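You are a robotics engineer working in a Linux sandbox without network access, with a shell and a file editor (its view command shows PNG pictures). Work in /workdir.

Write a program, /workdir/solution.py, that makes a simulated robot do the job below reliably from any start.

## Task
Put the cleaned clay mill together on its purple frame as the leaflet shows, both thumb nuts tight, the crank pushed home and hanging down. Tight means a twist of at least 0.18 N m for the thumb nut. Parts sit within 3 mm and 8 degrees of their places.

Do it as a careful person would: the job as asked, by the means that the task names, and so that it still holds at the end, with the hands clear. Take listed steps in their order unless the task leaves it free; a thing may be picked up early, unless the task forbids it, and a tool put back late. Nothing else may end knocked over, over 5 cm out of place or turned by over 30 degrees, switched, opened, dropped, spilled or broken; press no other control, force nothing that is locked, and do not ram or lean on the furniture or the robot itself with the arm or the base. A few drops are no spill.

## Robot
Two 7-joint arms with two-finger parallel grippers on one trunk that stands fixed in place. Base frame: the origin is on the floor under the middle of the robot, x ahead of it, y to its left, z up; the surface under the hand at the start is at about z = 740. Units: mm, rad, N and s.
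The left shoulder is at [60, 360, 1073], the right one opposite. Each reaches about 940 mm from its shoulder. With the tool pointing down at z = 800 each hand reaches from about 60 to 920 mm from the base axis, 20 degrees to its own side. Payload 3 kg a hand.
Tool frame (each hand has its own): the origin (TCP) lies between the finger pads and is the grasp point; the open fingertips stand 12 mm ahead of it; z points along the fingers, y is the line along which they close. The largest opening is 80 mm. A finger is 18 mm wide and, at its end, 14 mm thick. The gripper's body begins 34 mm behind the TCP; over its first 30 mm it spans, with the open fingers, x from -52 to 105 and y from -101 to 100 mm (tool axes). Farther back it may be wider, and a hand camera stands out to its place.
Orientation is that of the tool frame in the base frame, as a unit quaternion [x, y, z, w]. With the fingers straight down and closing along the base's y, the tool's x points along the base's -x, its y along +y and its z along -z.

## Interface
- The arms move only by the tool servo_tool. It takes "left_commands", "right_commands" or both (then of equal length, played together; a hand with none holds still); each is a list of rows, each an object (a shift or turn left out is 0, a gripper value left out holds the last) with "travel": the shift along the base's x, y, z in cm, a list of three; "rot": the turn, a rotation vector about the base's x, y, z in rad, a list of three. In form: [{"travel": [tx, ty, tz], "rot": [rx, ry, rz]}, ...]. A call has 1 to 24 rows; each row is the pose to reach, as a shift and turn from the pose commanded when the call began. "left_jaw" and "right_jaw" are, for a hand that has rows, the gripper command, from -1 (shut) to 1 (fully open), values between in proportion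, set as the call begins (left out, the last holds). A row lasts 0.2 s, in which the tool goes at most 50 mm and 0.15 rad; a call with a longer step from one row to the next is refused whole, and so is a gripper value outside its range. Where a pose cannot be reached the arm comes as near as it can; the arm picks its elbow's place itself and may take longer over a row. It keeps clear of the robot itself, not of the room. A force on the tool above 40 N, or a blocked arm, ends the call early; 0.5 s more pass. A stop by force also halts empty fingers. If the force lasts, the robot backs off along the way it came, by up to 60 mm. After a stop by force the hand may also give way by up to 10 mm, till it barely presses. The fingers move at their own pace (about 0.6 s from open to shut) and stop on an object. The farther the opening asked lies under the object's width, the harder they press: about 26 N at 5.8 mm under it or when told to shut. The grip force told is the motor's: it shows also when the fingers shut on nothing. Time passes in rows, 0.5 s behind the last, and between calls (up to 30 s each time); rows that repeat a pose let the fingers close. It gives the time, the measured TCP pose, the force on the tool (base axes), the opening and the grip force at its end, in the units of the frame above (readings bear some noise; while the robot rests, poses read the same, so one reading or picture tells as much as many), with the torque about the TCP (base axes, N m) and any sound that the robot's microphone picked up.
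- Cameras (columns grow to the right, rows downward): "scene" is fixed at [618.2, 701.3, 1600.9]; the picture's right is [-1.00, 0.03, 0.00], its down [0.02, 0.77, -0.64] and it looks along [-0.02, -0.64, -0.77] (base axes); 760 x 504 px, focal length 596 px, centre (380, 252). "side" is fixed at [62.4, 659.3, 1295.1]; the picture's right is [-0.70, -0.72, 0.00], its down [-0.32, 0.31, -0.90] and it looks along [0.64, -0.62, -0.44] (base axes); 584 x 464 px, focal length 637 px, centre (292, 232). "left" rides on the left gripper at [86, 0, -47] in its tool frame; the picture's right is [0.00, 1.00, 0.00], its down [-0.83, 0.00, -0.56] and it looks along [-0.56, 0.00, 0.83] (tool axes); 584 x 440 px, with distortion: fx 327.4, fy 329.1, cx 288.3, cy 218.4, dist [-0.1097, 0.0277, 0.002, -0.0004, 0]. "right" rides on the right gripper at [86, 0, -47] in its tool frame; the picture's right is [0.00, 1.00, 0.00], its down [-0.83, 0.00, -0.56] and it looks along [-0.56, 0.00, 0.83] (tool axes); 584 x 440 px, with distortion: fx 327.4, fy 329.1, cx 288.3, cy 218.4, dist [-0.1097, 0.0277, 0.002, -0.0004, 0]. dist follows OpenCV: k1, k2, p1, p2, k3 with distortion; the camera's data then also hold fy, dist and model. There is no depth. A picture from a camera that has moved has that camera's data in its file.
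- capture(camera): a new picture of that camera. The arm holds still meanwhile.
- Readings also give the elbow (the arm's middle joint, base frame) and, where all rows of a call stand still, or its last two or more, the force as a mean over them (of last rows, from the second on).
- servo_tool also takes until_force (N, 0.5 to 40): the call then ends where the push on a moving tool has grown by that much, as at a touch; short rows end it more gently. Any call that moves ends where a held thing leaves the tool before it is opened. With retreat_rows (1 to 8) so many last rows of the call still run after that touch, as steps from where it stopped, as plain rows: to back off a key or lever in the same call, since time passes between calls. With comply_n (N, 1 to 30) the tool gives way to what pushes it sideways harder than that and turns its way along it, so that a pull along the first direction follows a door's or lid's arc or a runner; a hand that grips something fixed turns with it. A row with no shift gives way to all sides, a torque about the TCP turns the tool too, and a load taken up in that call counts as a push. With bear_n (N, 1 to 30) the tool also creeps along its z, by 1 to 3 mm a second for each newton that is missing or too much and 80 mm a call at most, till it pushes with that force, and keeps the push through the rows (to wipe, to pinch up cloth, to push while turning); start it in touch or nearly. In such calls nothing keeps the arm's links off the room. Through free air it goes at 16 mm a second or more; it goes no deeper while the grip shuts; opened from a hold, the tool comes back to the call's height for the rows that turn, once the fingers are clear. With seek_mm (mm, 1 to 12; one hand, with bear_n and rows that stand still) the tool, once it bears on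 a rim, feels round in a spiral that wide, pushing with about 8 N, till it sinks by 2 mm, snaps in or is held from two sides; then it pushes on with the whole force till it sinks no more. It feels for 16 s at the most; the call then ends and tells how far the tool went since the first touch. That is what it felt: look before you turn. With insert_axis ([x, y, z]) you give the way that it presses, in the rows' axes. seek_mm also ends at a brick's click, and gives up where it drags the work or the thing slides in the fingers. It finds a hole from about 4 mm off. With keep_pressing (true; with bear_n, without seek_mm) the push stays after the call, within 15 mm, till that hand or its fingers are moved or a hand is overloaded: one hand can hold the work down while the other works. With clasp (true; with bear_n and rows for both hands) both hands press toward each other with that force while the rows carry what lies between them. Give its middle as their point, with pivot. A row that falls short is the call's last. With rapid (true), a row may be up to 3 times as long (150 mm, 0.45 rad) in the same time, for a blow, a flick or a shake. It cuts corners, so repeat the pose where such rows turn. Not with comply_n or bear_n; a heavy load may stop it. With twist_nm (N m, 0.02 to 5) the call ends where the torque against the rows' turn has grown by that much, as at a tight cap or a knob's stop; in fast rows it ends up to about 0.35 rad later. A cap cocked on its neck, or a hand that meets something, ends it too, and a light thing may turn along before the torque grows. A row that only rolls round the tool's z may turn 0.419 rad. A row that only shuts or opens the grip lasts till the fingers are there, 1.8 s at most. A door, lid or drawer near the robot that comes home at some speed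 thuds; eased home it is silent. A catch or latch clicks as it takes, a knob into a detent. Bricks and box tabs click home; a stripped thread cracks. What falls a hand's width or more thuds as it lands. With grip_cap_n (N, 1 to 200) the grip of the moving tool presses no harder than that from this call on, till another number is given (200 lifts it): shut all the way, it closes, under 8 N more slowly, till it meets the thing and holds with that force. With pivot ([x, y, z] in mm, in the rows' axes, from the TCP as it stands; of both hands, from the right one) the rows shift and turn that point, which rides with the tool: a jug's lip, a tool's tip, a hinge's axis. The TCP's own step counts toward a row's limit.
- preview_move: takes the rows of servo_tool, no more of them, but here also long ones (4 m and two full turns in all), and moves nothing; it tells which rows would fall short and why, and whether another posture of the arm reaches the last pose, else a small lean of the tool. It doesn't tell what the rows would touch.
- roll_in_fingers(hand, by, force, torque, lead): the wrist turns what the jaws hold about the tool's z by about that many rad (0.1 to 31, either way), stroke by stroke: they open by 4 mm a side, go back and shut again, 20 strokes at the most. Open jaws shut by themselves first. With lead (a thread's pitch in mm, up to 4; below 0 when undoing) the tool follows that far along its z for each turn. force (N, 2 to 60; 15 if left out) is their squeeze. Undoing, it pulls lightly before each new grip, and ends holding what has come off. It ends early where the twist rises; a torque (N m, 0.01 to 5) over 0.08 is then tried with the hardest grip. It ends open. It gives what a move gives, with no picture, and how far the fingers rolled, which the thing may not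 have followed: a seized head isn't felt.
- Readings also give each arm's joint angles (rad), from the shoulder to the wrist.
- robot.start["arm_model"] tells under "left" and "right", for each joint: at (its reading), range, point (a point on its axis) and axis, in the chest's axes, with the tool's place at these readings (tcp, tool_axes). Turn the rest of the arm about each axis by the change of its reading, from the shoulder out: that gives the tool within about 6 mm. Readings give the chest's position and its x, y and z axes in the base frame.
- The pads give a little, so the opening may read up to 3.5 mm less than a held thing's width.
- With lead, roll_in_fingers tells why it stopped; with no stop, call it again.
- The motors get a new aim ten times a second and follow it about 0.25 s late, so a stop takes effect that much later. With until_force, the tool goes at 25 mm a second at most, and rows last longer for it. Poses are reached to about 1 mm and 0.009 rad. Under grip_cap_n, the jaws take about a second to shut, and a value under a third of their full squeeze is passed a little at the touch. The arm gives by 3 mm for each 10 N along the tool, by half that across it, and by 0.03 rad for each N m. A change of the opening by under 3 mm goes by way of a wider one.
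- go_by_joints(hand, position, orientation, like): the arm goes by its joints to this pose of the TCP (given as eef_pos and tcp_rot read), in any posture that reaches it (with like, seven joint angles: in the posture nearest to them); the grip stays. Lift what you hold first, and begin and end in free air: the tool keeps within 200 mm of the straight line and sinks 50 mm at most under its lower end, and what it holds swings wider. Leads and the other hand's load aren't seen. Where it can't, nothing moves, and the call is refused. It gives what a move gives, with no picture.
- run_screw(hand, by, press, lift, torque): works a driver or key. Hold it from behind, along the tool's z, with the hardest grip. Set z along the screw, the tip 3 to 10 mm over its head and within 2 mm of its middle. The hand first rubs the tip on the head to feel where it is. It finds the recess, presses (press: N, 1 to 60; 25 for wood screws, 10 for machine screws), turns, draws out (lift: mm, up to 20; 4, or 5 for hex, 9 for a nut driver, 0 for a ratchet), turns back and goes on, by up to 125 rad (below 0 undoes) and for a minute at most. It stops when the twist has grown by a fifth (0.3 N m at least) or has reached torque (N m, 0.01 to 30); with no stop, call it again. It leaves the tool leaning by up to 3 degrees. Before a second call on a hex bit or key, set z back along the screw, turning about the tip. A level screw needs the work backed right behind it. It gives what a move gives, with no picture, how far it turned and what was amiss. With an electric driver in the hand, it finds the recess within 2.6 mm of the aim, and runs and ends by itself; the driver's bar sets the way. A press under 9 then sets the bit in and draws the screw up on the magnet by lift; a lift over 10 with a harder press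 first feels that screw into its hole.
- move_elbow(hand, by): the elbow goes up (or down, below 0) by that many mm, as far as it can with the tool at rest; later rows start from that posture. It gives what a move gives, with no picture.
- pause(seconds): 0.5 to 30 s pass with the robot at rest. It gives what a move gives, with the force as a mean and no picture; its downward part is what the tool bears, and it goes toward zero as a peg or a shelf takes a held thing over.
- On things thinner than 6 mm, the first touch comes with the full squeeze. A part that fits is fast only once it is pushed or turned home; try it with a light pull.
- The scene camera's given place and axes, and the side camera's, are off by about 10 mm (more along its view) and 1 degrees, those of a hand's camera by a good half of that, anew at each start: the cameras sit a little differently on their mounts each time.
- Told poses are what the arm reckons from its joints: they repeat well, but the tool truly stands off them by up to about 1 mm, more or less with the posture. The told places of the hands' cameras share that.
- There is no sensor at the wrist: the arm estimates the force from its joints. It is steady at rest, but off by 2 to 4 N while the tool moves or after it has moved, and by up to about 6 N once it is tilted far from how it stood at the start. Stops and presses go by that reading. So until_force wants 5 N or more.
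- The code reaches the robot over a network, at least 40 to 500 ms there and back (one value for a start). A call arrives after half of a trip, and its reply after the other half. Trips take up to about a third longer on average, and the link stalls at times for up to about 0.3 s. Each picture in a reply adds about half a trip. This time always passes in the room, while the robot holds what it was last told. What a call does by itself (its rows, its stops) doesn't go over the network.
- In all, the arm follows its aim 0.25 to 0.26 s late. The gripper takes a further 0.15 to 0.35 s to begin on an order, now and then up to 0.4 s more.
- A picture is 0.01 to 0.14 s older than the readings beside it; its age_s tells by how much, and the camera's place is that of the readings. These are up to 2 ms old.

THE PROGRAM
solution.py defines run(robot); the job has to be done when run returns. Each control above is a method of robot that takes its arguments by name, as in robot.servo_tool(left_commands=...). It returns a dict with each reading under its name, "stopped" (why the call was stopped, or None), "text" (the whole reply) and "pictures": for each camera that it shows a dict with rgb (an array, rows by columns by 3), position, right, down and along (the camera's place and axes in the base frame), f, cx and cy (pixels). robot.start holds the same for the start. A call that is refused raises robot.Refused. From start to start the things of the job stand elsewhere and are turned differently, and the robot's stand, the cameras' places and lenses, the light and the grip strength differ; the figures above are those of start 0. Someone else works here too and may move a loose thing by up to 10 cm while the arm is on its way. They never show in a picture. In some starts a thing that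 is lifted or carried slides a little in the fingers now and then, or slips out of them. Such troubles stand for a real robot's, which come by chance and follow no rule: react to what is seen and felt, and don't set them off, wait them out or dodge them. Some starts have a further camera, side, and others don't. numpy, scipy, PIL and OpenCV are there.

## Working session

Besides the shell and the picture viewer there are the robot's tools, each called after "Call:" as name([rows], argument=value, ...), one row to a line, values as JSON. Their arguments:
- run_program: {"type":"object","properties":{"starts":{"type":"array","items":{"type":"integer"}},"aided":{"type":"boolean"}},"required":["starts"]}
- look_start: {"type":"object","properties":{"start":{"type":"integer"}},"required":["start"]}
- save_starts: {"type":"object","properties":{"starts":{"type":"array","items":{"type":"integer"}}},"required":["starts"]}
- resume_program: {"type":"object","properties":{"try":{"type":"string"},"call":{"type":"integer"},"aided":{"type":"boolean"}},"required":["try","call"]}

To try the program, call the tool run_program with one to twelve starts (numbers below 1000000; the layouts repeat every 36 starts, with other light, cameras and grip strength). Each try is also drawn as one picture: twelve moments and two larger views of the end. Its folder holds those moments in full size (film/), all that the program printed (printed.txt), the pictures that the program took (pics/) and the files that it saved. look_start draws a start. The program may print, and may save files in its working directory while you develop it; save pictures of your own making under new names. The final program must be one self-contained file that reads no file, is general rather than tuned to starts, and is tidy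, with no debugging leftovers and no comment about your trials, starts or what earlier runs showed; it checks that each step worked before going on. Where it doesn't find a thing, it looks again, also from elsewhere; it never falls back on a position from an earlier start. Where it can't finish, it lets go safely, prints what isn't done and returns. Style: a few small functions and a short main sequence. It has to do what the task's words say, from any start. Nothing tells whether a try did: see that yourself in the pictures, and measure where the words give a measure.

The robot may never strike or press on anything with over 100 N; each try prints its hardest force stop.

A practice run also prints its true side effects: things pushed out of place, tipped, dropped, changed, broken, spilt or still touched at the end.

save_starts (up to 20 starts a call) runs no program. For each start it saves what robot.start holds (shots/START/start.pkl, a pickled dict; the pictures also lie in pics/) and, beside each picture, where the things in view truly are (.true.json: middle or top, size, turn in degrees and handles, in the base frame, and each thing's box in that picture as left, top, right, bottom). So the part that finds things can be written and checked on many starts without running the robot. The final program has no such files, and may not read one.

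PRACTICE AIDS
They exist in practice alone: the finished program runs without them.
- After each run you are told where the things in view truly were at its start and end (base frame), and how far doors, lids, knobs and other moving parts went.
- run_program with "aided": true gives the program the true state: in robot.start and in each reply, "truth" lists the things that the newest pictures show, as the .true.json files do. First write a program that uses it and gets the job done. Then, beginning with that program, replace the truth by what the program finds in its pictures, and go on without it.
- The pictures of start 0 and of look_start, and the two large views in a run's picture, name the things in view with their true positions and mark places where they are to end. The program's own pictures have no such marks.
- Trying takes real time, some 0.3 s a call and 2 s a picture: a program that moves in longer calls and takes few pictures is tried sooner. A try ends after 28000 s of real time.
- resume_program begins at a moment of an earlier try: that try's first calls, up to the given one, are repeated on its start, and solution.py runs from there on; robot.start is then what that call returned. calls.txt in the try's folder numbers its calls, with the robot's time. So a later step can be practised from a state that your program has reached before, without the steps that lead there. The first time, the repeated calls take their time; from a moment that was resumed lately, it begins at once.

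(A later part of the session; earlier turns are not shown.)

View /workdir/tmp/a.png

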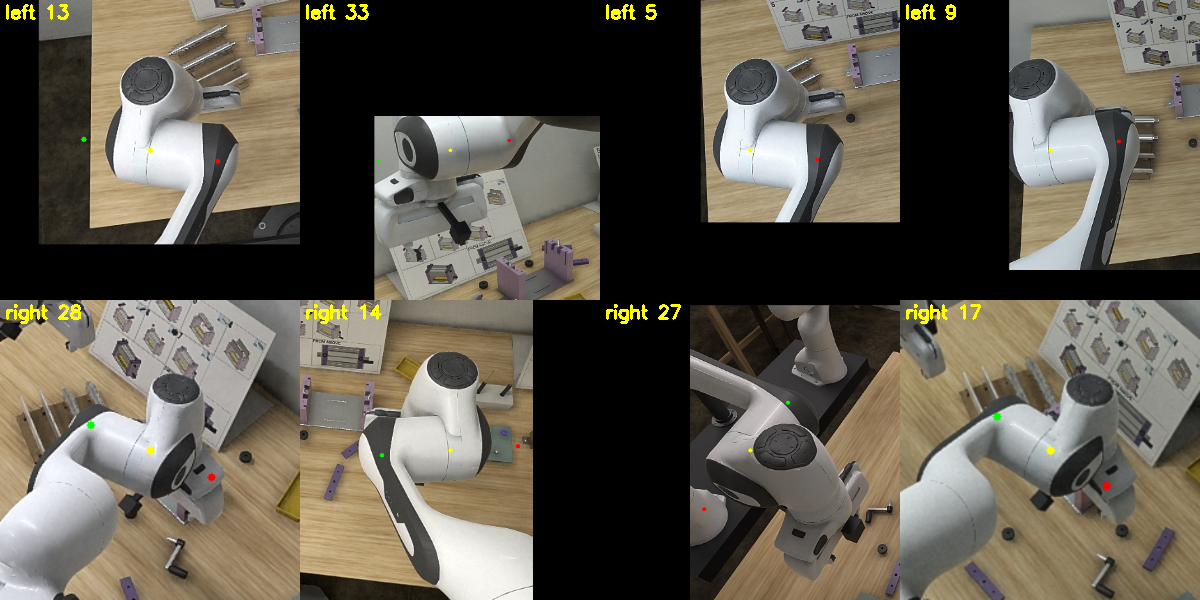

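```bash
cd /workdir && wc -l src/*.py && cat src/d_arm.py
```

```text
   199 src/a_geometry.py
    51 src/b_things.py
   315 src/c_vision.py
   243 src/d_arm.py
   290 src/e_workplace.py
   203 src/f_grips.py
   196 src/g_handling.py
   216 src/h_steps.py
    80 src/y_debug.py
    31 src/z_drop.py
    21 src/z_survey_test.py
    37 src/z_try.py
    52 src/z_try012.py
  1934 total


# ---------------------------------------------------------------- the arms

DOWN = turn(Y, 180)
ROW_TIME = 0.2
PAD = 3.6
HAND = [([box(17, 94, (-102, -34)), box(17, 101, (-96, -42)), box(22, 60, (-102, -55)), box(22, 92, (-104, -72)),
          box(25, 80, (-104, -80)), box(31, 31, (-108, -85)), box(5, (-103, -45), (-125, -85)),
          box((-52, -20), 17, (-81, -44))], np.eye(4)),
        ([box(12, (-5, 18), (-28, -3)), box(6, (18, 75), (-22, -2))], CAMERA_IN_TOOL),
        ([box((0, 90), 29, (-130, -100))], turn(Z, 45)),
        *(([box(41, 17, (-150, -104)), box(17, 41, (-150, -104))], turn(Z, angle)) for angle in (0, 45))]


class Trouble(Exception):
    """A step did not work."""


def hand_pose(point, yaw=0.0, pitch=0.0, roll=0.0):
    """Fingers down, the camera looking towards yaw; pitch swings the fingers that way, roll to its left."""
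    return shift(*point) @ turn(Z, yaw) @ turn(X, roll) @ turn(Y, -pitch) @ DOWN


def looking(point, distance, yaw, dip):
    """The tool pose whose camera looks at the point from that far, dip degrees below level."""
    eye = hand_pose((0, 0, 0), yaw, 55.8 - dip) @ CAMERA_IN_TOOL
    eye[:3, 3] = point - distance * eye[:3, 2]
    return eye @ inverse(CAMERA_IN_TOOL)


class Arm:
    """One arm with its hand and camera. readings is shared by both arms.

    aim is the pose last commanded, frame the mill's pose as this arm has it, held the pose of the part in the tool's axes.
    misses counts how often that part has failed to go in since it was taken.
    So that a mishap does not simply repeat itself, it shuns the balked poses, and chance sways its choices by unrest.
    """

    def __init__(self, robot, name, readings):
        self.robot, self.name, self.readings = robot, name, readings
        self.inward = 1 if name == "right" else -1
        self.model = {key: np.array(value) for key, value in readings["arm_model"][name].items()}
        self.chest = shift(*readings["chest position"])
        self.chest[:3, :3] = np.transpose(readings["chest axes"])
        self.mount, self.bias = np.eye(4), np.zeros(6)
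        self.aim = self.tool
        self.frame, self.balked, self.unrest, self.misses = None, [], 0, 0
        self.part = self.grip = self.held = None

    @property
    def tool(self):
        pose = shift(*self.readings[self.name + "_eef_pos"])
        pose[:3, :3] = Rotation.from_quat(self.readings[self.name + "_tcp_rot"]).as_matrix()
        return pose

    @property
    def angles(self):
        return self.readings[self.name + "_joint angles"]

    @property
    def contorted(self):
        """Whether the shoulder or the wrist has flipped over."""
        return abs(self.angles[2]) > 1.2 or abs(self.angles[4]) > 2

    @property
    def opening(self):
        return self.readings[self.name + "_opening"]

    @property
    def torque(self):
        """About the vertical."""
        return self.readings[self.name + "_wrist_torque"][2]

    @property
    def empty(self):
        return self.opening < 1.2

    @property
    def loads(self):
        return [(self.part.kind.shape, self.held)] if self.part else []

    def skin(self, tool, opening=None):
        """Points on the hand and wrist at a tool pose."""
        wrist = Shape(fingers(opening or self.opening), [(-150 * Z, -250 * Z, 52)])
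        return apply(tool, np.vstack([wrist.skin] + [apply(pose, Shape(boxes, pitch=99).skin) for boxes, pose in HAND]))

    def look(self):
        return View(self, self.robot.capture(camera=self.name)["pictures"][self.name])

    def call(self, control, **options):
        try:
            self.readings.update(control(**options))
        except self.robot.Refused as refusal:
            raise Trouble(f"the {self.name} arm refused to move: {refusal}") from None
        self.aim = self.tool
        return self.readings

    def servo(self, poses, opening=None, **options):
        """Plays one call's worth of poses; returns why it ended early, or None."""
        options[self.name + "_commands"] = [{"travel": (travel / 10).tolist(), "rot": rot.tolist()}
                                            for travel, rot in (gap(self.aim, pose) for pose in poses)]
        if opening is not None:
            options[self.name + "_jaw"] = float(np.clip(opening / 40 - 1, -1, 1))
        reply = self.call(self.robot.servo_tool, **options)
        short = "out of reach" in reply["text"] or self.distance(poses[-1]) > 9
        stopped = reply["stopped"] or ("out of reach" if short else None)
        self.aim = self.tool if stopped else poses[-1]
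        return stopped

    def roll(self, **options):
        """Turns what the fingers hold, stroke by stroke; returns why that ended, or None."""
        return self.call(self.robot.roll_in_fingers, hand=self.name, **options)["stopped"]

    def rise(self, most=np.inf):
        """Lifts the hand towards a height that clears everything; returns why it was stopped, or None."""
        goal = shift(z=np.clip(TABLE + 240 - self.aim[2, 3], 0, most)) @ self.aim
        return self.move(goal) and self.move(goal)

    def unwind(self):
        """Goes by the joints into the arm's usual posture, high above its own side of the table."""
        stand = hand_pose((590, -380 * self.inward, TABLE + 340), 40 * self.inward)
        if not self.rise():
            self.move(stand)
        with suppress(Trouble):
            self.call(self.robot.go_by_joints, hand=self.name, like=self.postures([stand])[0][0].tolist(),
                      position=stand[:3, 3].tolist(), orientation=Rotation.from_matrix(stand[:3, :3]).as_quat().tolist())

    def straighten(self):
        """Restores the usual posture, in which the arm knows best where its hand is."""
        if self.contorted:
            self.unwind()
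        elif abs(self.angles[2]) > 0.4:
            with suppress(Trouble):
                self.call(self.robot.move_elbow, hand=self.name, by=100)

    def set_jaws(self, opening, **options):
        self.servo([self.aim] * 5, opening, **options)

    def distance(self, pose):
        return np.linalg.norm(pose[:3, 3] - self.tool[:3, 3])

    def heading(self, pose):
        """Splits an orientation into a yaw, within what the wrist can turn, and a lean."""
        sideways = np.cross(-Z, pose[:3, 2])
        lean = unit(sideways) * np.arctan2(np.linalg.norm(sideways), -pose[2, 2])
        ahead = twist([0, 0, 0, *-lean])[:3, :3] @ -pose[:3, 0]
        middle = 70 * self.inward
        return (np.degrees(np.arctan2(ahead[1], ahead[0])) - middle + 180) % 360 - 180 + middle, lean

    def line(self, start, end, speed=200.0):
        """Poses, a row apart, along the straight way between two poses.

        From one strong lean to another the hand goes by way of upright, which keeps the wrist from flipping over.
        """
        (yaw0, lean0), (yaw1, lean1) = self.heading(start), self.heading(end)
        travel = end[:3, 3] - start[:3, 3]
        halfway = (lean0 + lean1) / 2 * (np.linalg.norm([lean0, lean1, (lean1 - lean0) / 1.5], axis=1).min() < 0.35)
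        leans = np.array([lean0, lean1]) - halfway
        swing = np.radians(abs(yaw1 - yaw0)) + 2 * np.linalg.norm(leans, axis=1).max()
        count = int(max(np.linalg.norm(travel) / (speed * ROW_TIME), swing / 0.13)) + 1
        return [twist([*(start[:3, 3] + t * travel), *(halfway + abs(2 * t - 1) * leans[round(t)])])
                @ turn(Z, yaw0 + t * (yaw1 - yaw0)) @ DOWN for t in np.arange(1, count + 1) / count]

    def follow(self, path, **options):
        """Moves through the poses; returns why it was stopped, or None."""
        for first in range(0, len(path), 23):
            poses = path[first:first + 23]
            stopped = self.servo(poses + poses[-1:], **options)
            if stopped:
                return stopped
        return None

    def move(self, *goals, speed=200.0, opening=None):
        """Moves straight from goal to goal through free air, where the readings also correct the aim."""
        path = [pose for start, end in zip((self.aim, *goals), goals) for pose in (*self.line(start, end, speed), end)]
        stopped = self.follow(path[:-1], opening=opening)
        self.aim = between(self.aim, self.tool, 0.25 if self.distance(self.aim) < 2.5 else 1)
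        return stopped

    def feel(self, goal, force=8.0, speed=25.0):
        """Moves gently till the goal, or till a touch that a second try bears out; returns how much of the way is left."""
        if self.follow(self.line(self.aim, goal, speed), until_force=force) and self.distance(goal) > 2:
            self.follow(self.line(self.aim, goal, 12), until_force=force + 2)
        return self.distance(goal)

    def joints_at(self, angles):
        """For many postures at once: the tool poses, and a point on and the direction of each joint's axis."""
        chain = np.tile(self.chest, (len(angles), 1, 1))
        points, axes = [], []
        for point, axis, change in zip(self.model["point"], unit(self.model["axis"]), (angles - self.model["at"]).T):
            points.append(chain[:, :3, :3] @ point + chain[:, :3, 3])
            axes.append(chain[:, :3, :3] @ axis)
            link = np.tile(np.eye(4), (len(angles), 1, 1))
            link[:, :3, :3] = Rotation.from_rotvec(np.outer(change, axis)).as_matrix()
            link[:, :3, 3] = point - link[:, :3, :3] @ point
            chain = chain @ link
        tool = shift(*self.model["tcp"])
        tool[:3, :3] = self.model["tool_axes"].T
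        return chain @ tool, np.stack(points, 1), np.stack(axes, 1)

    def postures(self, goals):
        """Joint angles for many tool poses, and how far each stays from a limit (rad) or, below zero, falls short (m)."""
        goals = np.asarray(goals)
        low, high = self.model["range"].T.copy()
        low[3:6], high[4] = (0.55, -1.7, -0.45), 1.7
        home = self.model["at"]
        angles = np.tile(home, (len(goals), 1))
        angles[:, 6] += np.radians([self.heading(goal)[0] for goal in goals]) * np.sign(self.model["axis"][6, 2])
        for _ in range(18):
            tools, points, axes = self.joints_at(angles)
            errors = np.c_[(goals[:, :3, 3] - tools[:, :3, 3]) / 400,
                           Rotation.from_matrix(goals[:, :3, :3] @ tools[:, :3, :3].swapaxes(1, 2)).as_rotvec()]
            slopes = np.dstack([np.cross(axes, tools[:, None, :3, 3] - points) / 400, axes])
            steps = slopes @ np.linalg.solve(slopes.swapaxes(1, 2) @ slopes + 3e-4 * np.eye(6), errors[..., None])
            steps = steps[..., 0] / np.maximum(abs(steps).max(1) / 0.35, 1)
            angles = np.clip(angles + steps, low, high)
        spare, short = np.minimum(angles - low, high - angles).min(1), 0.4 * abs(errors).max(1)
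        return angles, np.where(short < 0.0012, spare, -np.minimum(short, 1))

    def room(self, poses, openings, cloud, loads=()):
        """For each tool pose: the distance of the arm and its loads from a cloud of points, and from its joints' limits.

        Both are below zero where the pose is out of reach, the first also where the hand would be in the table.
        """
        angles, spare = self.postures(poses)
        _, joints, axes = self.joints_at(angles)
        room, openings = np.full(len(poses), -30.0), np.broadcast_to(openings, len(poses))
        for i in np.flatnonzero(spare > -0.03):
            pieces = [(fingers(openings[i]), np.eye(4), 0), *((boxes, pose, 1.5) for boxes, pose in HAND)]
            if min(lowest(boxes, poses[i] @ pose) - 2 * margin for boxes, pose, margin in pieces[:4]) < TABLE:
                continue
            points = apply(inverse(poses[i]), cloud)
            near = points[(abs(points + 55 * Z) < (140, 130, 110)).all(1)]
            elbow, wrist, across = joints[i, 3], joints[i, 5], axes[i, 5]
            forearm = [wrist + 28 * across, wrist - 75 * across, (wrist + elbow) / 2 - 20 * across, elbow]
            links = [(*apply(poses[i], [-160 * Z, -235 * Z]), 52), *zip(forearm, forearm[1:], (63, 63, 80))]
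            tall = cloud[cloud[:, 2] > min(min(a[2], b[2]) - radius for a, b, radius in links) - 25]
            room[i] = min([distance_to_boxes(apply(inverse(pose), near), boxes).min(initial=25) - margin
                           for boxes, pose, margin in pieces]
                          + [distance_to_boxes(apply(inverse(pose), points), shape.bounds).min() for shape, pose in loads]
                          + [distance_to_line(tall, a, b).min(initial=200) - radius for a, b, radius in links])
        return np.where(spare < 0, np.maximum(np.minimum(room, 0) + 300 * spare - 14, -30), room), spare
```

```bash
cd /workdir && cat src/g_handling.py src/h_*.py
```

```text
# ---------------------------------------------------------------- taking and putting

# How far a part may be expected to sit off its grip without having slid: mm and degrees, in the tool's axes.
GIVE = {"roller": (1, 0.6, 0.4, 0.3, 0.2, 0.5), "scraper": (1, 0.6, 2, 0.5, 2, 0.5), "crank": (1, 0.6, 1, 1, 0.5, 0.7)}


def close_on(arm, part, grip):
    """Goes in from the hovering pose and shuts the fingers on a part. After balked tries, a shallower hold will do."""
    goal = part.pose @ grip.pose
    on_table = lowest(fingers(grip.opening), goal) < TABLE + 1.3
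    arm.move(part.pose @ grip.off(HOVER - 10))
    short = arm.feel(shift(z=2.5 * on_table) @ goal)
    if short < min(2.5 + 3 * len(arm.balked), 9):
        if on_table:
            arm.follow(arm.line(arm.aim, shift(z=-3) @ goal, 6), until_force=8)
        if on_table or short > 2.5:
            arm.follow([shift(z=0.7) @ arm.tool])
        arm.set_jaws(0)
    if arm.empty or abs(arm.opening - grip.width) > 5:
        arm.balked.append(goal)
        arm.set_jaws(grip.opening)
        arm.move(part.pose @ grip.off(HOVER), speed=80)
        raise part.lose(part.pose, "was not between the fingers")
    arm.part, arm.grip, arm.held, arm.misses, part.pose = part, grip, inverse(grip.hold), 0, None


def take(place, part, arm, grip):
    """Picks a part up, after a last look at it."""
    place.travel(arm, part.pose @ grip.off(HOVER), grip.opening)
    place.confirm(part, arm.look())
    close_on(arm, part, grip)
    arm.move(shift(z=30) @ arm.aim, speed=40)
    see_load(place, arm, [arm.look()])


def drag(place, part, arm, touch, opening, way):
    """Slides a part towards the open, under a fingertip."""
    place.travel(arm, touch @ shift(z=-HOVER), opening)
    arm.feel(shift(z=-2) @ touch, speed=15)
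    pressing = shift(z=arm.tool[2, 3] - touch[2, 3] - 2.5) @ touch
    arm.follow([pressing, *arm.line(pressing, shift(*way) @ pressing, 25)], until_force=16)
    arm.move(arm.aim @ shift(z=-HOVER), speed=60)
    part.lose(shift(*way / 2) @ part.pose)


def get_at(place, parts):
    """Picks one of the parts up anyhow, or else drags it towards the open; returns whether either could be done."""
    plan = plan_fetching(place, parts)
    if plan:
        take(place, *plan)
        return True
    for part in parts:
        plan = plan_dragging(place, part)
        if plan:
            drag(place, part, *plan)
            return True
    return False


def see_load(place, arm, views):
    """Finds how the held part sits in the fingers, where it may have sunk or turned. The first view is the arm's own.

    A guess has to fit clearly better than the plain grip, and counts for less the fewer of its edges would show.
    """
    kind, tool, screens = arm.part.kind, views[0].tool, place.screens()
    if arm.empty:
        raise Trouble(f"the {kind.name} slipped out of the fingers")
    pads = tool @ shift(z=PAD)
    guesses = [(tool @ inverse(arm.grip.hold), GIVE.get(kind.name, (1, 0.6, 2, 0.3, 0.3, 0.5)))]
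    guesses += [(shift(z=-sunk) @ pivoted(tool @ arm.held, turn(Y, angle), pads), (2, 0.6, 4, 0.4, 5.4, 0.4))
                for sunk in (0, 6) for angle in (0, -8, 8, -20, 20)]
    poses, supports = zip(*(refine(views, kind.shape, *guess, COARSE, screens, pads) for guess in guesses))
    edges = np.array([sum(view.edges_in_sight(kind.shape, pose, screens) for view in views) for pose in poses]) + 1
    ratings = (np.square(supports) - 0.17 * np.sign(range(len(poses)))) * np.minimum(edges / edges[0], 1)
    arm.held = inverse(tool) @ poses[ratings.argmax()]


def let_go(arm, pose, play=7):
    """Opens the hand on a part that now has that pose, and draws back."""
    arm.set_jaws(max(arm.opening, arm.grip.width + play))
    arm.part.pose, arm.part = pose, None
    clear = arm.aim @ shift(z=-8)
    arm.move(clear, shift(z=45) @ clear, speed=60)


def free_spots(place, arm, lies):
    """Poses on the open table, in the lies and in reach of both hands, for the part that an arm holds; the easiest first."""
    if not lies:
        return []
    cloud = place.cloud()
    needed = np.where(cloud[:, 2] > TABLE + 30, 130, np.linalg.norm(arm.part.kind.shape.skin, axis=1).max() + 30)
    spots = np.array(list(itertools.product(range(410, 640, 20), range(-240, 241, 20))))
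    space = np.array([(np.linalg.norm(cloud[:, :2] - spot, axis=1) - needed).min() for spot in spots])
    spots = spots[np.argsort(np.linalg.norm(spots - (540, -80 * arm.inward), axis=1) / 10 - np.minimum(space, 10))[:3]]
    poses = [shift(*spot, TABLE) @ turn(Z, yaw) @ lie for spot in spots for yaw in ANY_WAY for lie in lies]
    tools = [pose @ inverse(arm.held) for pose in poses]
    costs = strain(arm, [[tool] for tool in tools], arm.grip.opening, cloud)
    costs += [abs(arm.heading(tool)[0] - 50 * arm.inward) / 200 for tool in tools]
    return [poses[i] for i in costs.argsort() if costs[i] < IMPOSSIBLE]


def lowered(arm, tool):
    """How the held part lies when a hand that is turned like that has brought it down to the table."""
    tool = shift(*-(tool @ arm.held)[:3, 3]) @ tool
    bottom = min(lowest(arm.part.kind.shape.bounds, tool @ arm.held), lowest(fingers(arm.grip.opening), tool))
    return shift(z=2 - bottom) @ tool @ arm.held


def put_aside(place, arm):
    """Sets the held part down on the open table: ready for fitting if that can be, else as the hand has it."""
    part, kind, method = arm.part, arm.part.kind, METHODS[arm.part.kind.name]
    for lies in (method.laid, method.tipped, [lowered(arm, arm.aim)], [lowered(arm, DOWN)]):
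        spots = free_spots(place, arm, lies)
        if spots:
            break
    else:
        raise Trouble(f"there is no room to set the {kind.name} down")
    ready, seat = spots[:36] if lies is method.laid else [], place.open_seats(kind.name)[0]
    spot = next((spot for spot in ready if plan_fitting(place, [Part(kind, spot)], seat)), spots[0])
    place.travel(arm, shift(z=30) @ spot @ inverse(arm.held))
    arm.feel(spot @ inverse(arm.held), speed=18)
    let_go(arm, spot, 10)
    if not ready:
        part.lose(spot)


def plan_handover(place, giver):
    """A pose low over the table for the held part and a fitting grip for the other hand there, or None."""
    taker, hand, cloud = place.other(giver), cKDTree(giver.skin(inverse(giver.held))), place.cloud() + 25 * Z
    apart = {grip: min(hand.query(taker.skin(grip.pose, grip.opening))[0].min(), 40)
             for grip in METHODS[giver.part.kind.name].fitting}
    turns = np.array([twist([0, 0, 0, *rot]) for rot in Rotation.random(4000, random_state=0).as_rotvec()])
    for grip in sorted((grip for grip in apart if apart[grip] > 3), key=lambda grip: 12 * grip.cost - apart[grip]):
        holds = ((giver, inverse(giver.held), giver.opening), (taker, grip.pose, grip.opening))
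        askew = -sum((turns @ hold)[:, :3, 2] @ (0.3, arm.inward, -0.8) for arm, hold, _ in holds)
        poses, costs = zip(*((shift(x, y, TABLE + z) @ turns[i], askew[i] + (z - x) / 100) for i in askew.argsort()[:60]
                             for x in (470, 520) for y in (-50, 50) for z in (110, 170, 240)))
        strains = sum(strain(arm, [[pose @ hold, pose @ hold @ shift(z=-2 * HOVER)] for pose in poses], opening, cloud)
                      for arm, hold, opening in holds)
        if strains.min() < IMPOSSIBLE:
            return poses[np.argmin(strains + costs)], grip
    return None


def hand_over(place, giver, meeting, grip):
    """Passes the held part to the other hand, which takes it from another side."""
    taker, part = place.other(giver), giver.part
    place.travel(giver, meeting @ inverse(giver.held))
    place.travel(taker, meeting @ grip.off(2 * HOVER), grip.opening)
    see_load(place, giver, [giver.look(), taker.look()])
    stopped = giver.move(meeting @ inverse(giver.held), speed=60)
    if stopped or taker.feel(meeting @ grip.off(HOVER)) > 3 or giver.empty:
        raise Trouble(f"the hands could not meet to pass the {part.kind.name}")
    part.pose = giver.tool @ giver.held
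    place.confirm(part, taker.look(), (3, 3, 3, 2, 2, 2))
    close_on(taker, part, grip)
    giver.set_jaws(giver.grip.opening)
    giver.part = None
    giver.move(giver.aim @ shift(z=-2 * HOVER), speed=100)
    see_load(place, taker, [taker.look()])


def get_hold(place, seat):
    """Gets a loose part into a hand in such a way that it can go into a seat. Returns the arm and how it will sit."""
    method = METHODS[seat.name]
    for _ in range(8):
        arm = place.holder
        if arm is None:
            parts = found(place, seat.name)
            plan = plan_fitting(place, parts, seat)
            if plan:
                take(place, *plan)
            elif not get_at(place, parts):
                raise parts[0].lose(parts[0].pose, "lies where no hand can get at it")
            continue
        sitting, cost = best_turn(arm, inverse(arm.held), arm.grip.width + 2, seat, place.cloud())
        if arm.grip in method.fitting and cost < IMPOSSIBLE + 5 and arm.misses < 3:
            return arm, sitting
        awkward = seat.name != "tray" and not free_spots(place, arm, method.laid + method.tipped)
        handover = awkward and plan_handover(place, arm)
        if handover:
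            hand_over(place, arm, *handover)
        else:
            put_aside(place, arm)
    raise Trouble(f"the {seat.name} could not be taken in a fitting way")


def found(place, *names):
    """The parts of some kinds that lie about, after looking for those that are lost."""
    parts = [part for part in place.loose(*names) if all(part is not arm.part for arm in place.arms)]
    for part in parts:
        if part.pose is None:
            locate(place, part)
    return parts


# ---------------------------------------------------------------- the steps of the leaflet

TIGHT, THREAD = 0.18, 1.0


def line_up(place, arm, target):
    """Brings the held part to a pose in the frame's axes, judging both by the same pictures.

    A hand sees its own scraper only edge on, so the other hand watches that from the front.
    """
    place.travel(arm, arm.frame @ shift(*14 * METHODS[arm.part.kind.name].out) @ target @ inverse(arm.held))
    watchers = [arm]
    if arm.part.kind.name == "scraper":
        watchers.append(place.other(arm))
        watchers[1].straighten()
        watchers[1].move(looking(apply(place.frame, (target[0, 3], 0, 112)), 350, 15 * watchers[1].inward, 20), opening=80)
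    for _ in range(4):
        views = [place.look_at_mill(watcher) for watcher in watchers]
        see_load(place, arm, views)
        goal = arm.tool @ inverse(views[0].tool) @ place.frame @ target @ inverse(arm.held)
        settled = arm.part.kind.shape.apart(goal @ arm.held, arm.aim @ arm.held) < 0.8
        arm.follow(arm.line(arm.aim, goal, 30))
        if settled:
            break
    return watchers


def insert(place, arm, sitting, seat):
    """Eases the held part into its seat. It circles a little at the mouth, so that no end stays caught on a rim."""
    kind, method = arm.part.kind, METHODS[seat.name]
    watchers = line_up(place, arm, shift(*method.entry * method.out) @ sitting)
    if best_turn(arm, inverse(arm.held), arm.grip.width + 2, seat, place.cloud())[1] > IMPOSSIBLE + 5:
        raise Trouble(f"the {kind.name} has slid too far in the fingers")
    entry, held, out = arm.aim, arm.held, arm.frame[:3, :3] @ method.out
    sway = np.tile(circle(0, out, 1.1, 7)[0], (3, 1)) * np.minimum(np.arange(20, -1, -1) / 3, 1)[:, None]
    caught = arm.follow([shift(*side - depth * out) @ entry for side, depth in zip(sway, np.linspace(1.5, 7.5, 21))],
                        until_force=14)
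    slotted = kind.name in ("roller", "scraper")
    if slotted:
        see_load(place, arm, [place.look_at_mill(watcher) for watcher in watchers])
        caught = caught or kind.shape.apart(held, arm.held) > 3.5
    if caught or arm.feel(shift(*(seat.release - method.entry) * out) @ entry, 8, 15) > (5 if slotted else 2.5):
        arm.move(entry, speed=30)
        arm.misses += 1
        raise Trouble(f"the {kind.name} did not go in")


def wrench(arm, nut):
    """Turns the nut on in small steps with a hard grip, till its lobes begin to pry the fingers apart.

    Returns the twist at the end, as the drop of the reading when the fingers open: that is free of the reading's drift.
    """
    arm.set_jaws(0, grip_cap_n=32)
    if not 24 < arm.opening < 30:
        arm.set_jaws(38, grip_cap_n=200)
        raise nut.lose(arm.tool, "has left its stud")
    narrowest, twists = arm.opening, [arm.torque] * 3
    while len(twists) < 38 and arm.opening < narrowest + 0.35 and np.mean(twists[-3:]) < twists[0] + 3 * TIGHT:
        arm.servo([arm.aim @ turn(Z, 1.6)] * 2)
        narrowest = min(narrowest, arm.opening)
        twists.append(arm.torque)
    arm.set_jaws(38, grip_cap_n=200)
    return np.mean(twists[-3:]) - arm.torque


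def screw_down(place, arm, nut, seat):
    """Starts the nut on its thread, runs it down and makes it well past tight."""
    grip, height = METHODS["nut"].fitting[0], seat.release + 0.7 if arm.part else 0
    down = arm.frame @ best_turn(arm, grip.pose, grip.opening, seat, place.cloud())[0] @ grip.pose
    if arm.part:
        down = shift(*(down - arm.aim)[:3, 3]) @ hand_pose(arm.aim[:3, 3], arm.heading(arm.aim)[0])
        nut.pose, arm.part = place.frame @ seat.pose, None
    else:
        place.travel(arm, shift(z=30) @ down, grip.opening)
        arm.feel(down)
    margins = itertools.chain((1.6, 1.5, 1.4), itertools.repeat(1.25))
    for stint in range(10):
        stopped = arm.roll(by=31 if stint and height else 3, force=15, torque=1.3 * TIGHT, lead=THREAD)
        height = max(height - THREAD * abs(arm.readings["fingers rolled"]) / (2 * np.pi), 0)
        arm.move(shift(z=height) @ down, speed=30)
        if stopped or not height:
            arm.move(arm.aim @ turn(Z, -10 - 17 * stint % 45))
            if wrench(arm, nut) > next(margins) * TIGHT:
                return arm.move(shift(z=50) @ arm.aim, speed=60)
    raise Trouble("the thumb nut does not get tight")


def hang_crank(place, arm, seat):
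    """Swings the crank down in loose fingers, lets it hang, and pushes its hub home with the fingertips."""
    axle = arm.frame[:3, 1]
    push = arm.frame @ hand_pose(apply(seat.pose, -15.7 * Y), 90, 30) @ shift(9, 0, -12)
    if arm.part:
        spoke = -60 * (arm.tool @ arm.held)[:3, 2]
        swing = [turn(np.sign(np.cross(spoke, axle)[2]) * axle, angle) for angle in range(4, 61, 4)]
        arm.set_jaws(0, grip_cap_n=5)
        arm.follow([shift(*apply(swung, spoke) - spoke) @ arm.aim for swung in swing], until_force=12)
        arm.set_jaws(80, grip_cap_n=200)
        arm.part.pose, arm.part = place.frame @ seat.pose, None
        arm.move(shift(*-35 * axle) @ arm.aim, speed=40)
    else:
        place.travel(arm, shift(*-40 * axle) @ push)
    arm.move(shift(*-40 * axle) @ push, shift(*-22 * axle) @ push, speed=80, opening=0)
    arm.feel(shift(*3.5 * axle) @ push, 12, 12)
    arm.move(shift(*-25 * axle) @ push, speed=40)


def sits(kind, pose, due, tolerance=2.5):
    """Whether a part's middle is within the tolerance of where it is due, and the part is turned as it should be."""
    middle = (kind.shape.bounds[:, 0].min(0) + kind.shape.bounds[:, 1].max(0)) / 2
    angle = min(np.linalg.norm(gap(pose @ same, due)[1]) for same in kind.symmetries)
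    return np.linalg.norm(apply(pose, middle) - apply(due, middle)) < tolerance and angle < np.radians(6)


def check_seat(place, arm, part, seat):
    """Looks at the mill, from more sides while in doubt, to see that a part sits in its seat."""
    kind, due, screens = part.kind, place.frame @ seat, place.screens(part)
    middle = apply(place.frame, (0, seat[1, 3], max(seat[2, 3], 60)))
    for looker, yaw in itertools.product((arm, place.other(arm)), (10, 60)):
        stand = looking(middle, 230, yaw * looker.inward, 55)
        if looker.postures([stand])[1][0] > 0.15:
            place.travel(looker, stand, 80)
            views = [place.look_at_mill(looker)]
            pose, support = refine(views, kind.shape, due, SNUG, FINE[1:], screens)
            support *= filled(views, kind.shape, pose, kind.colour, screens, 1)
            if support > 0.22 + shows_through(views[0], kind.shape, pose, place.frame, screens) and sits(kind, pose, due):
                part.pose, part.seated = due, True
                return
    raise part.lose(due, "does not sit in its place")


def fill(place, seat):
    """Puts a part into its seat, unless one is in already, makes it fast and checks it."""
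    due, slack = place.frame @ seat.pose, {"tray": 0, "nut": 7, "crank": 18}.get(seat.name, 2.5)
    part = next((part for part in found(place, seat.name) if sits(part.kind, part.pose, due, slack)), None)
    arm = place.arms[int(seat.pose[1, 3] <= 0)]
    if part is None:
        arm, sitting = get_hold(place, seat)
        part = arm.part
        insert(place, arm, sitting, seat)
    if seat.name == "nut":
        screw_down(place, arm, part, seat)
    elif seat.name == "crank":
        hang_crank(place, arm, seat)
    elif arm.part:
        let_go(arm, due)
    check_seat(place, arm, part, seat.pose)


def hemmed_in(place, part):
    """Whether the filled mill would keep the hands from a part."""
    mill = [apply(place.frame @ seat.pose, one.kind.shape.skin) for seat in SEATS for one in place.loose(seat.name)[:1]]
    method, cloud = METHODS[part.kind.name], np.vstack([place.cloud(), *mill])
    return all(cost_to_pick(arm, options, part.pose, cloud).min() > 4
               for options in (method.fitting, method.fetching) for arm in place.arms)


def fetch_early(place):
    """Moves hemmed-in parts to the open table. Dragging waits till the tray is out of the way."""
    if place.holder:
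        put_aside(place, place.holder)
    for part in place.loose("cover", "nut"):
        for _ in range(5):
            found(place, part.kind.name)
            due = hemmed_in(place, part) and (not place.loose("tray") or plan_fetching(place, [part]))
            if not (due and get_at(place, [part])):
                break
            if place.holder:
                put_aside(place, place.holder)


def regroup(place):
    """After a mishap: notes what has slipped out, and lifts the empty hands clear of whatever may lie about."""
    for arm in place.arms:
        if arm.part and (arm.empty or arm.opening > arm.grip.width + 6):
            arm.part.lose(arm.tool)
            arm.part = None
        if arm.rise(20 if arm.part else np.inf) == "out of reach" or arm.contorted:
            arm.unwind()


def persist(step, place, *details):
    """Runs a step, and runs it again after a mishap, more and more differently."""
    for mishaps in range(12):
        for arm in place.arms:
            arm.unrest, arm.balked = np.clip(mishaps - 1, 0, 4), arm.balked[-4:] if mishaps else []
        try:
            return step(place, *details)
        except Trouble as trouble:
            print(f"{trouble}; trying again")
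            regroup(place)
    raise Trouble("too many mishaps in one step")


def withdraw(place):
    """Sets down whatever is still held and takes both hands away."""
    for arm in sorted(place.arms, key=lambda arm: arm.part is None):
        if arm.part:
            put_aside(place, arm)
        place.park(arm)


def run(robot):
    place = Workplace(robot)
    try:
        persist(survey, place)
        for index, seat in enumerate(SEATS):
            if index < 2:
                with suppress(Trouble):
                    persist(fetch_early, place)
            persist(fill, place, seat)
    except Trouble as trouble:
        print(f"giving up: {trouble}. Not in place: {', '.join(p.kind.name for p in place.parts if not p.seated)}")
    with suppress(Trouble):
        persist(withdraw, place)
```

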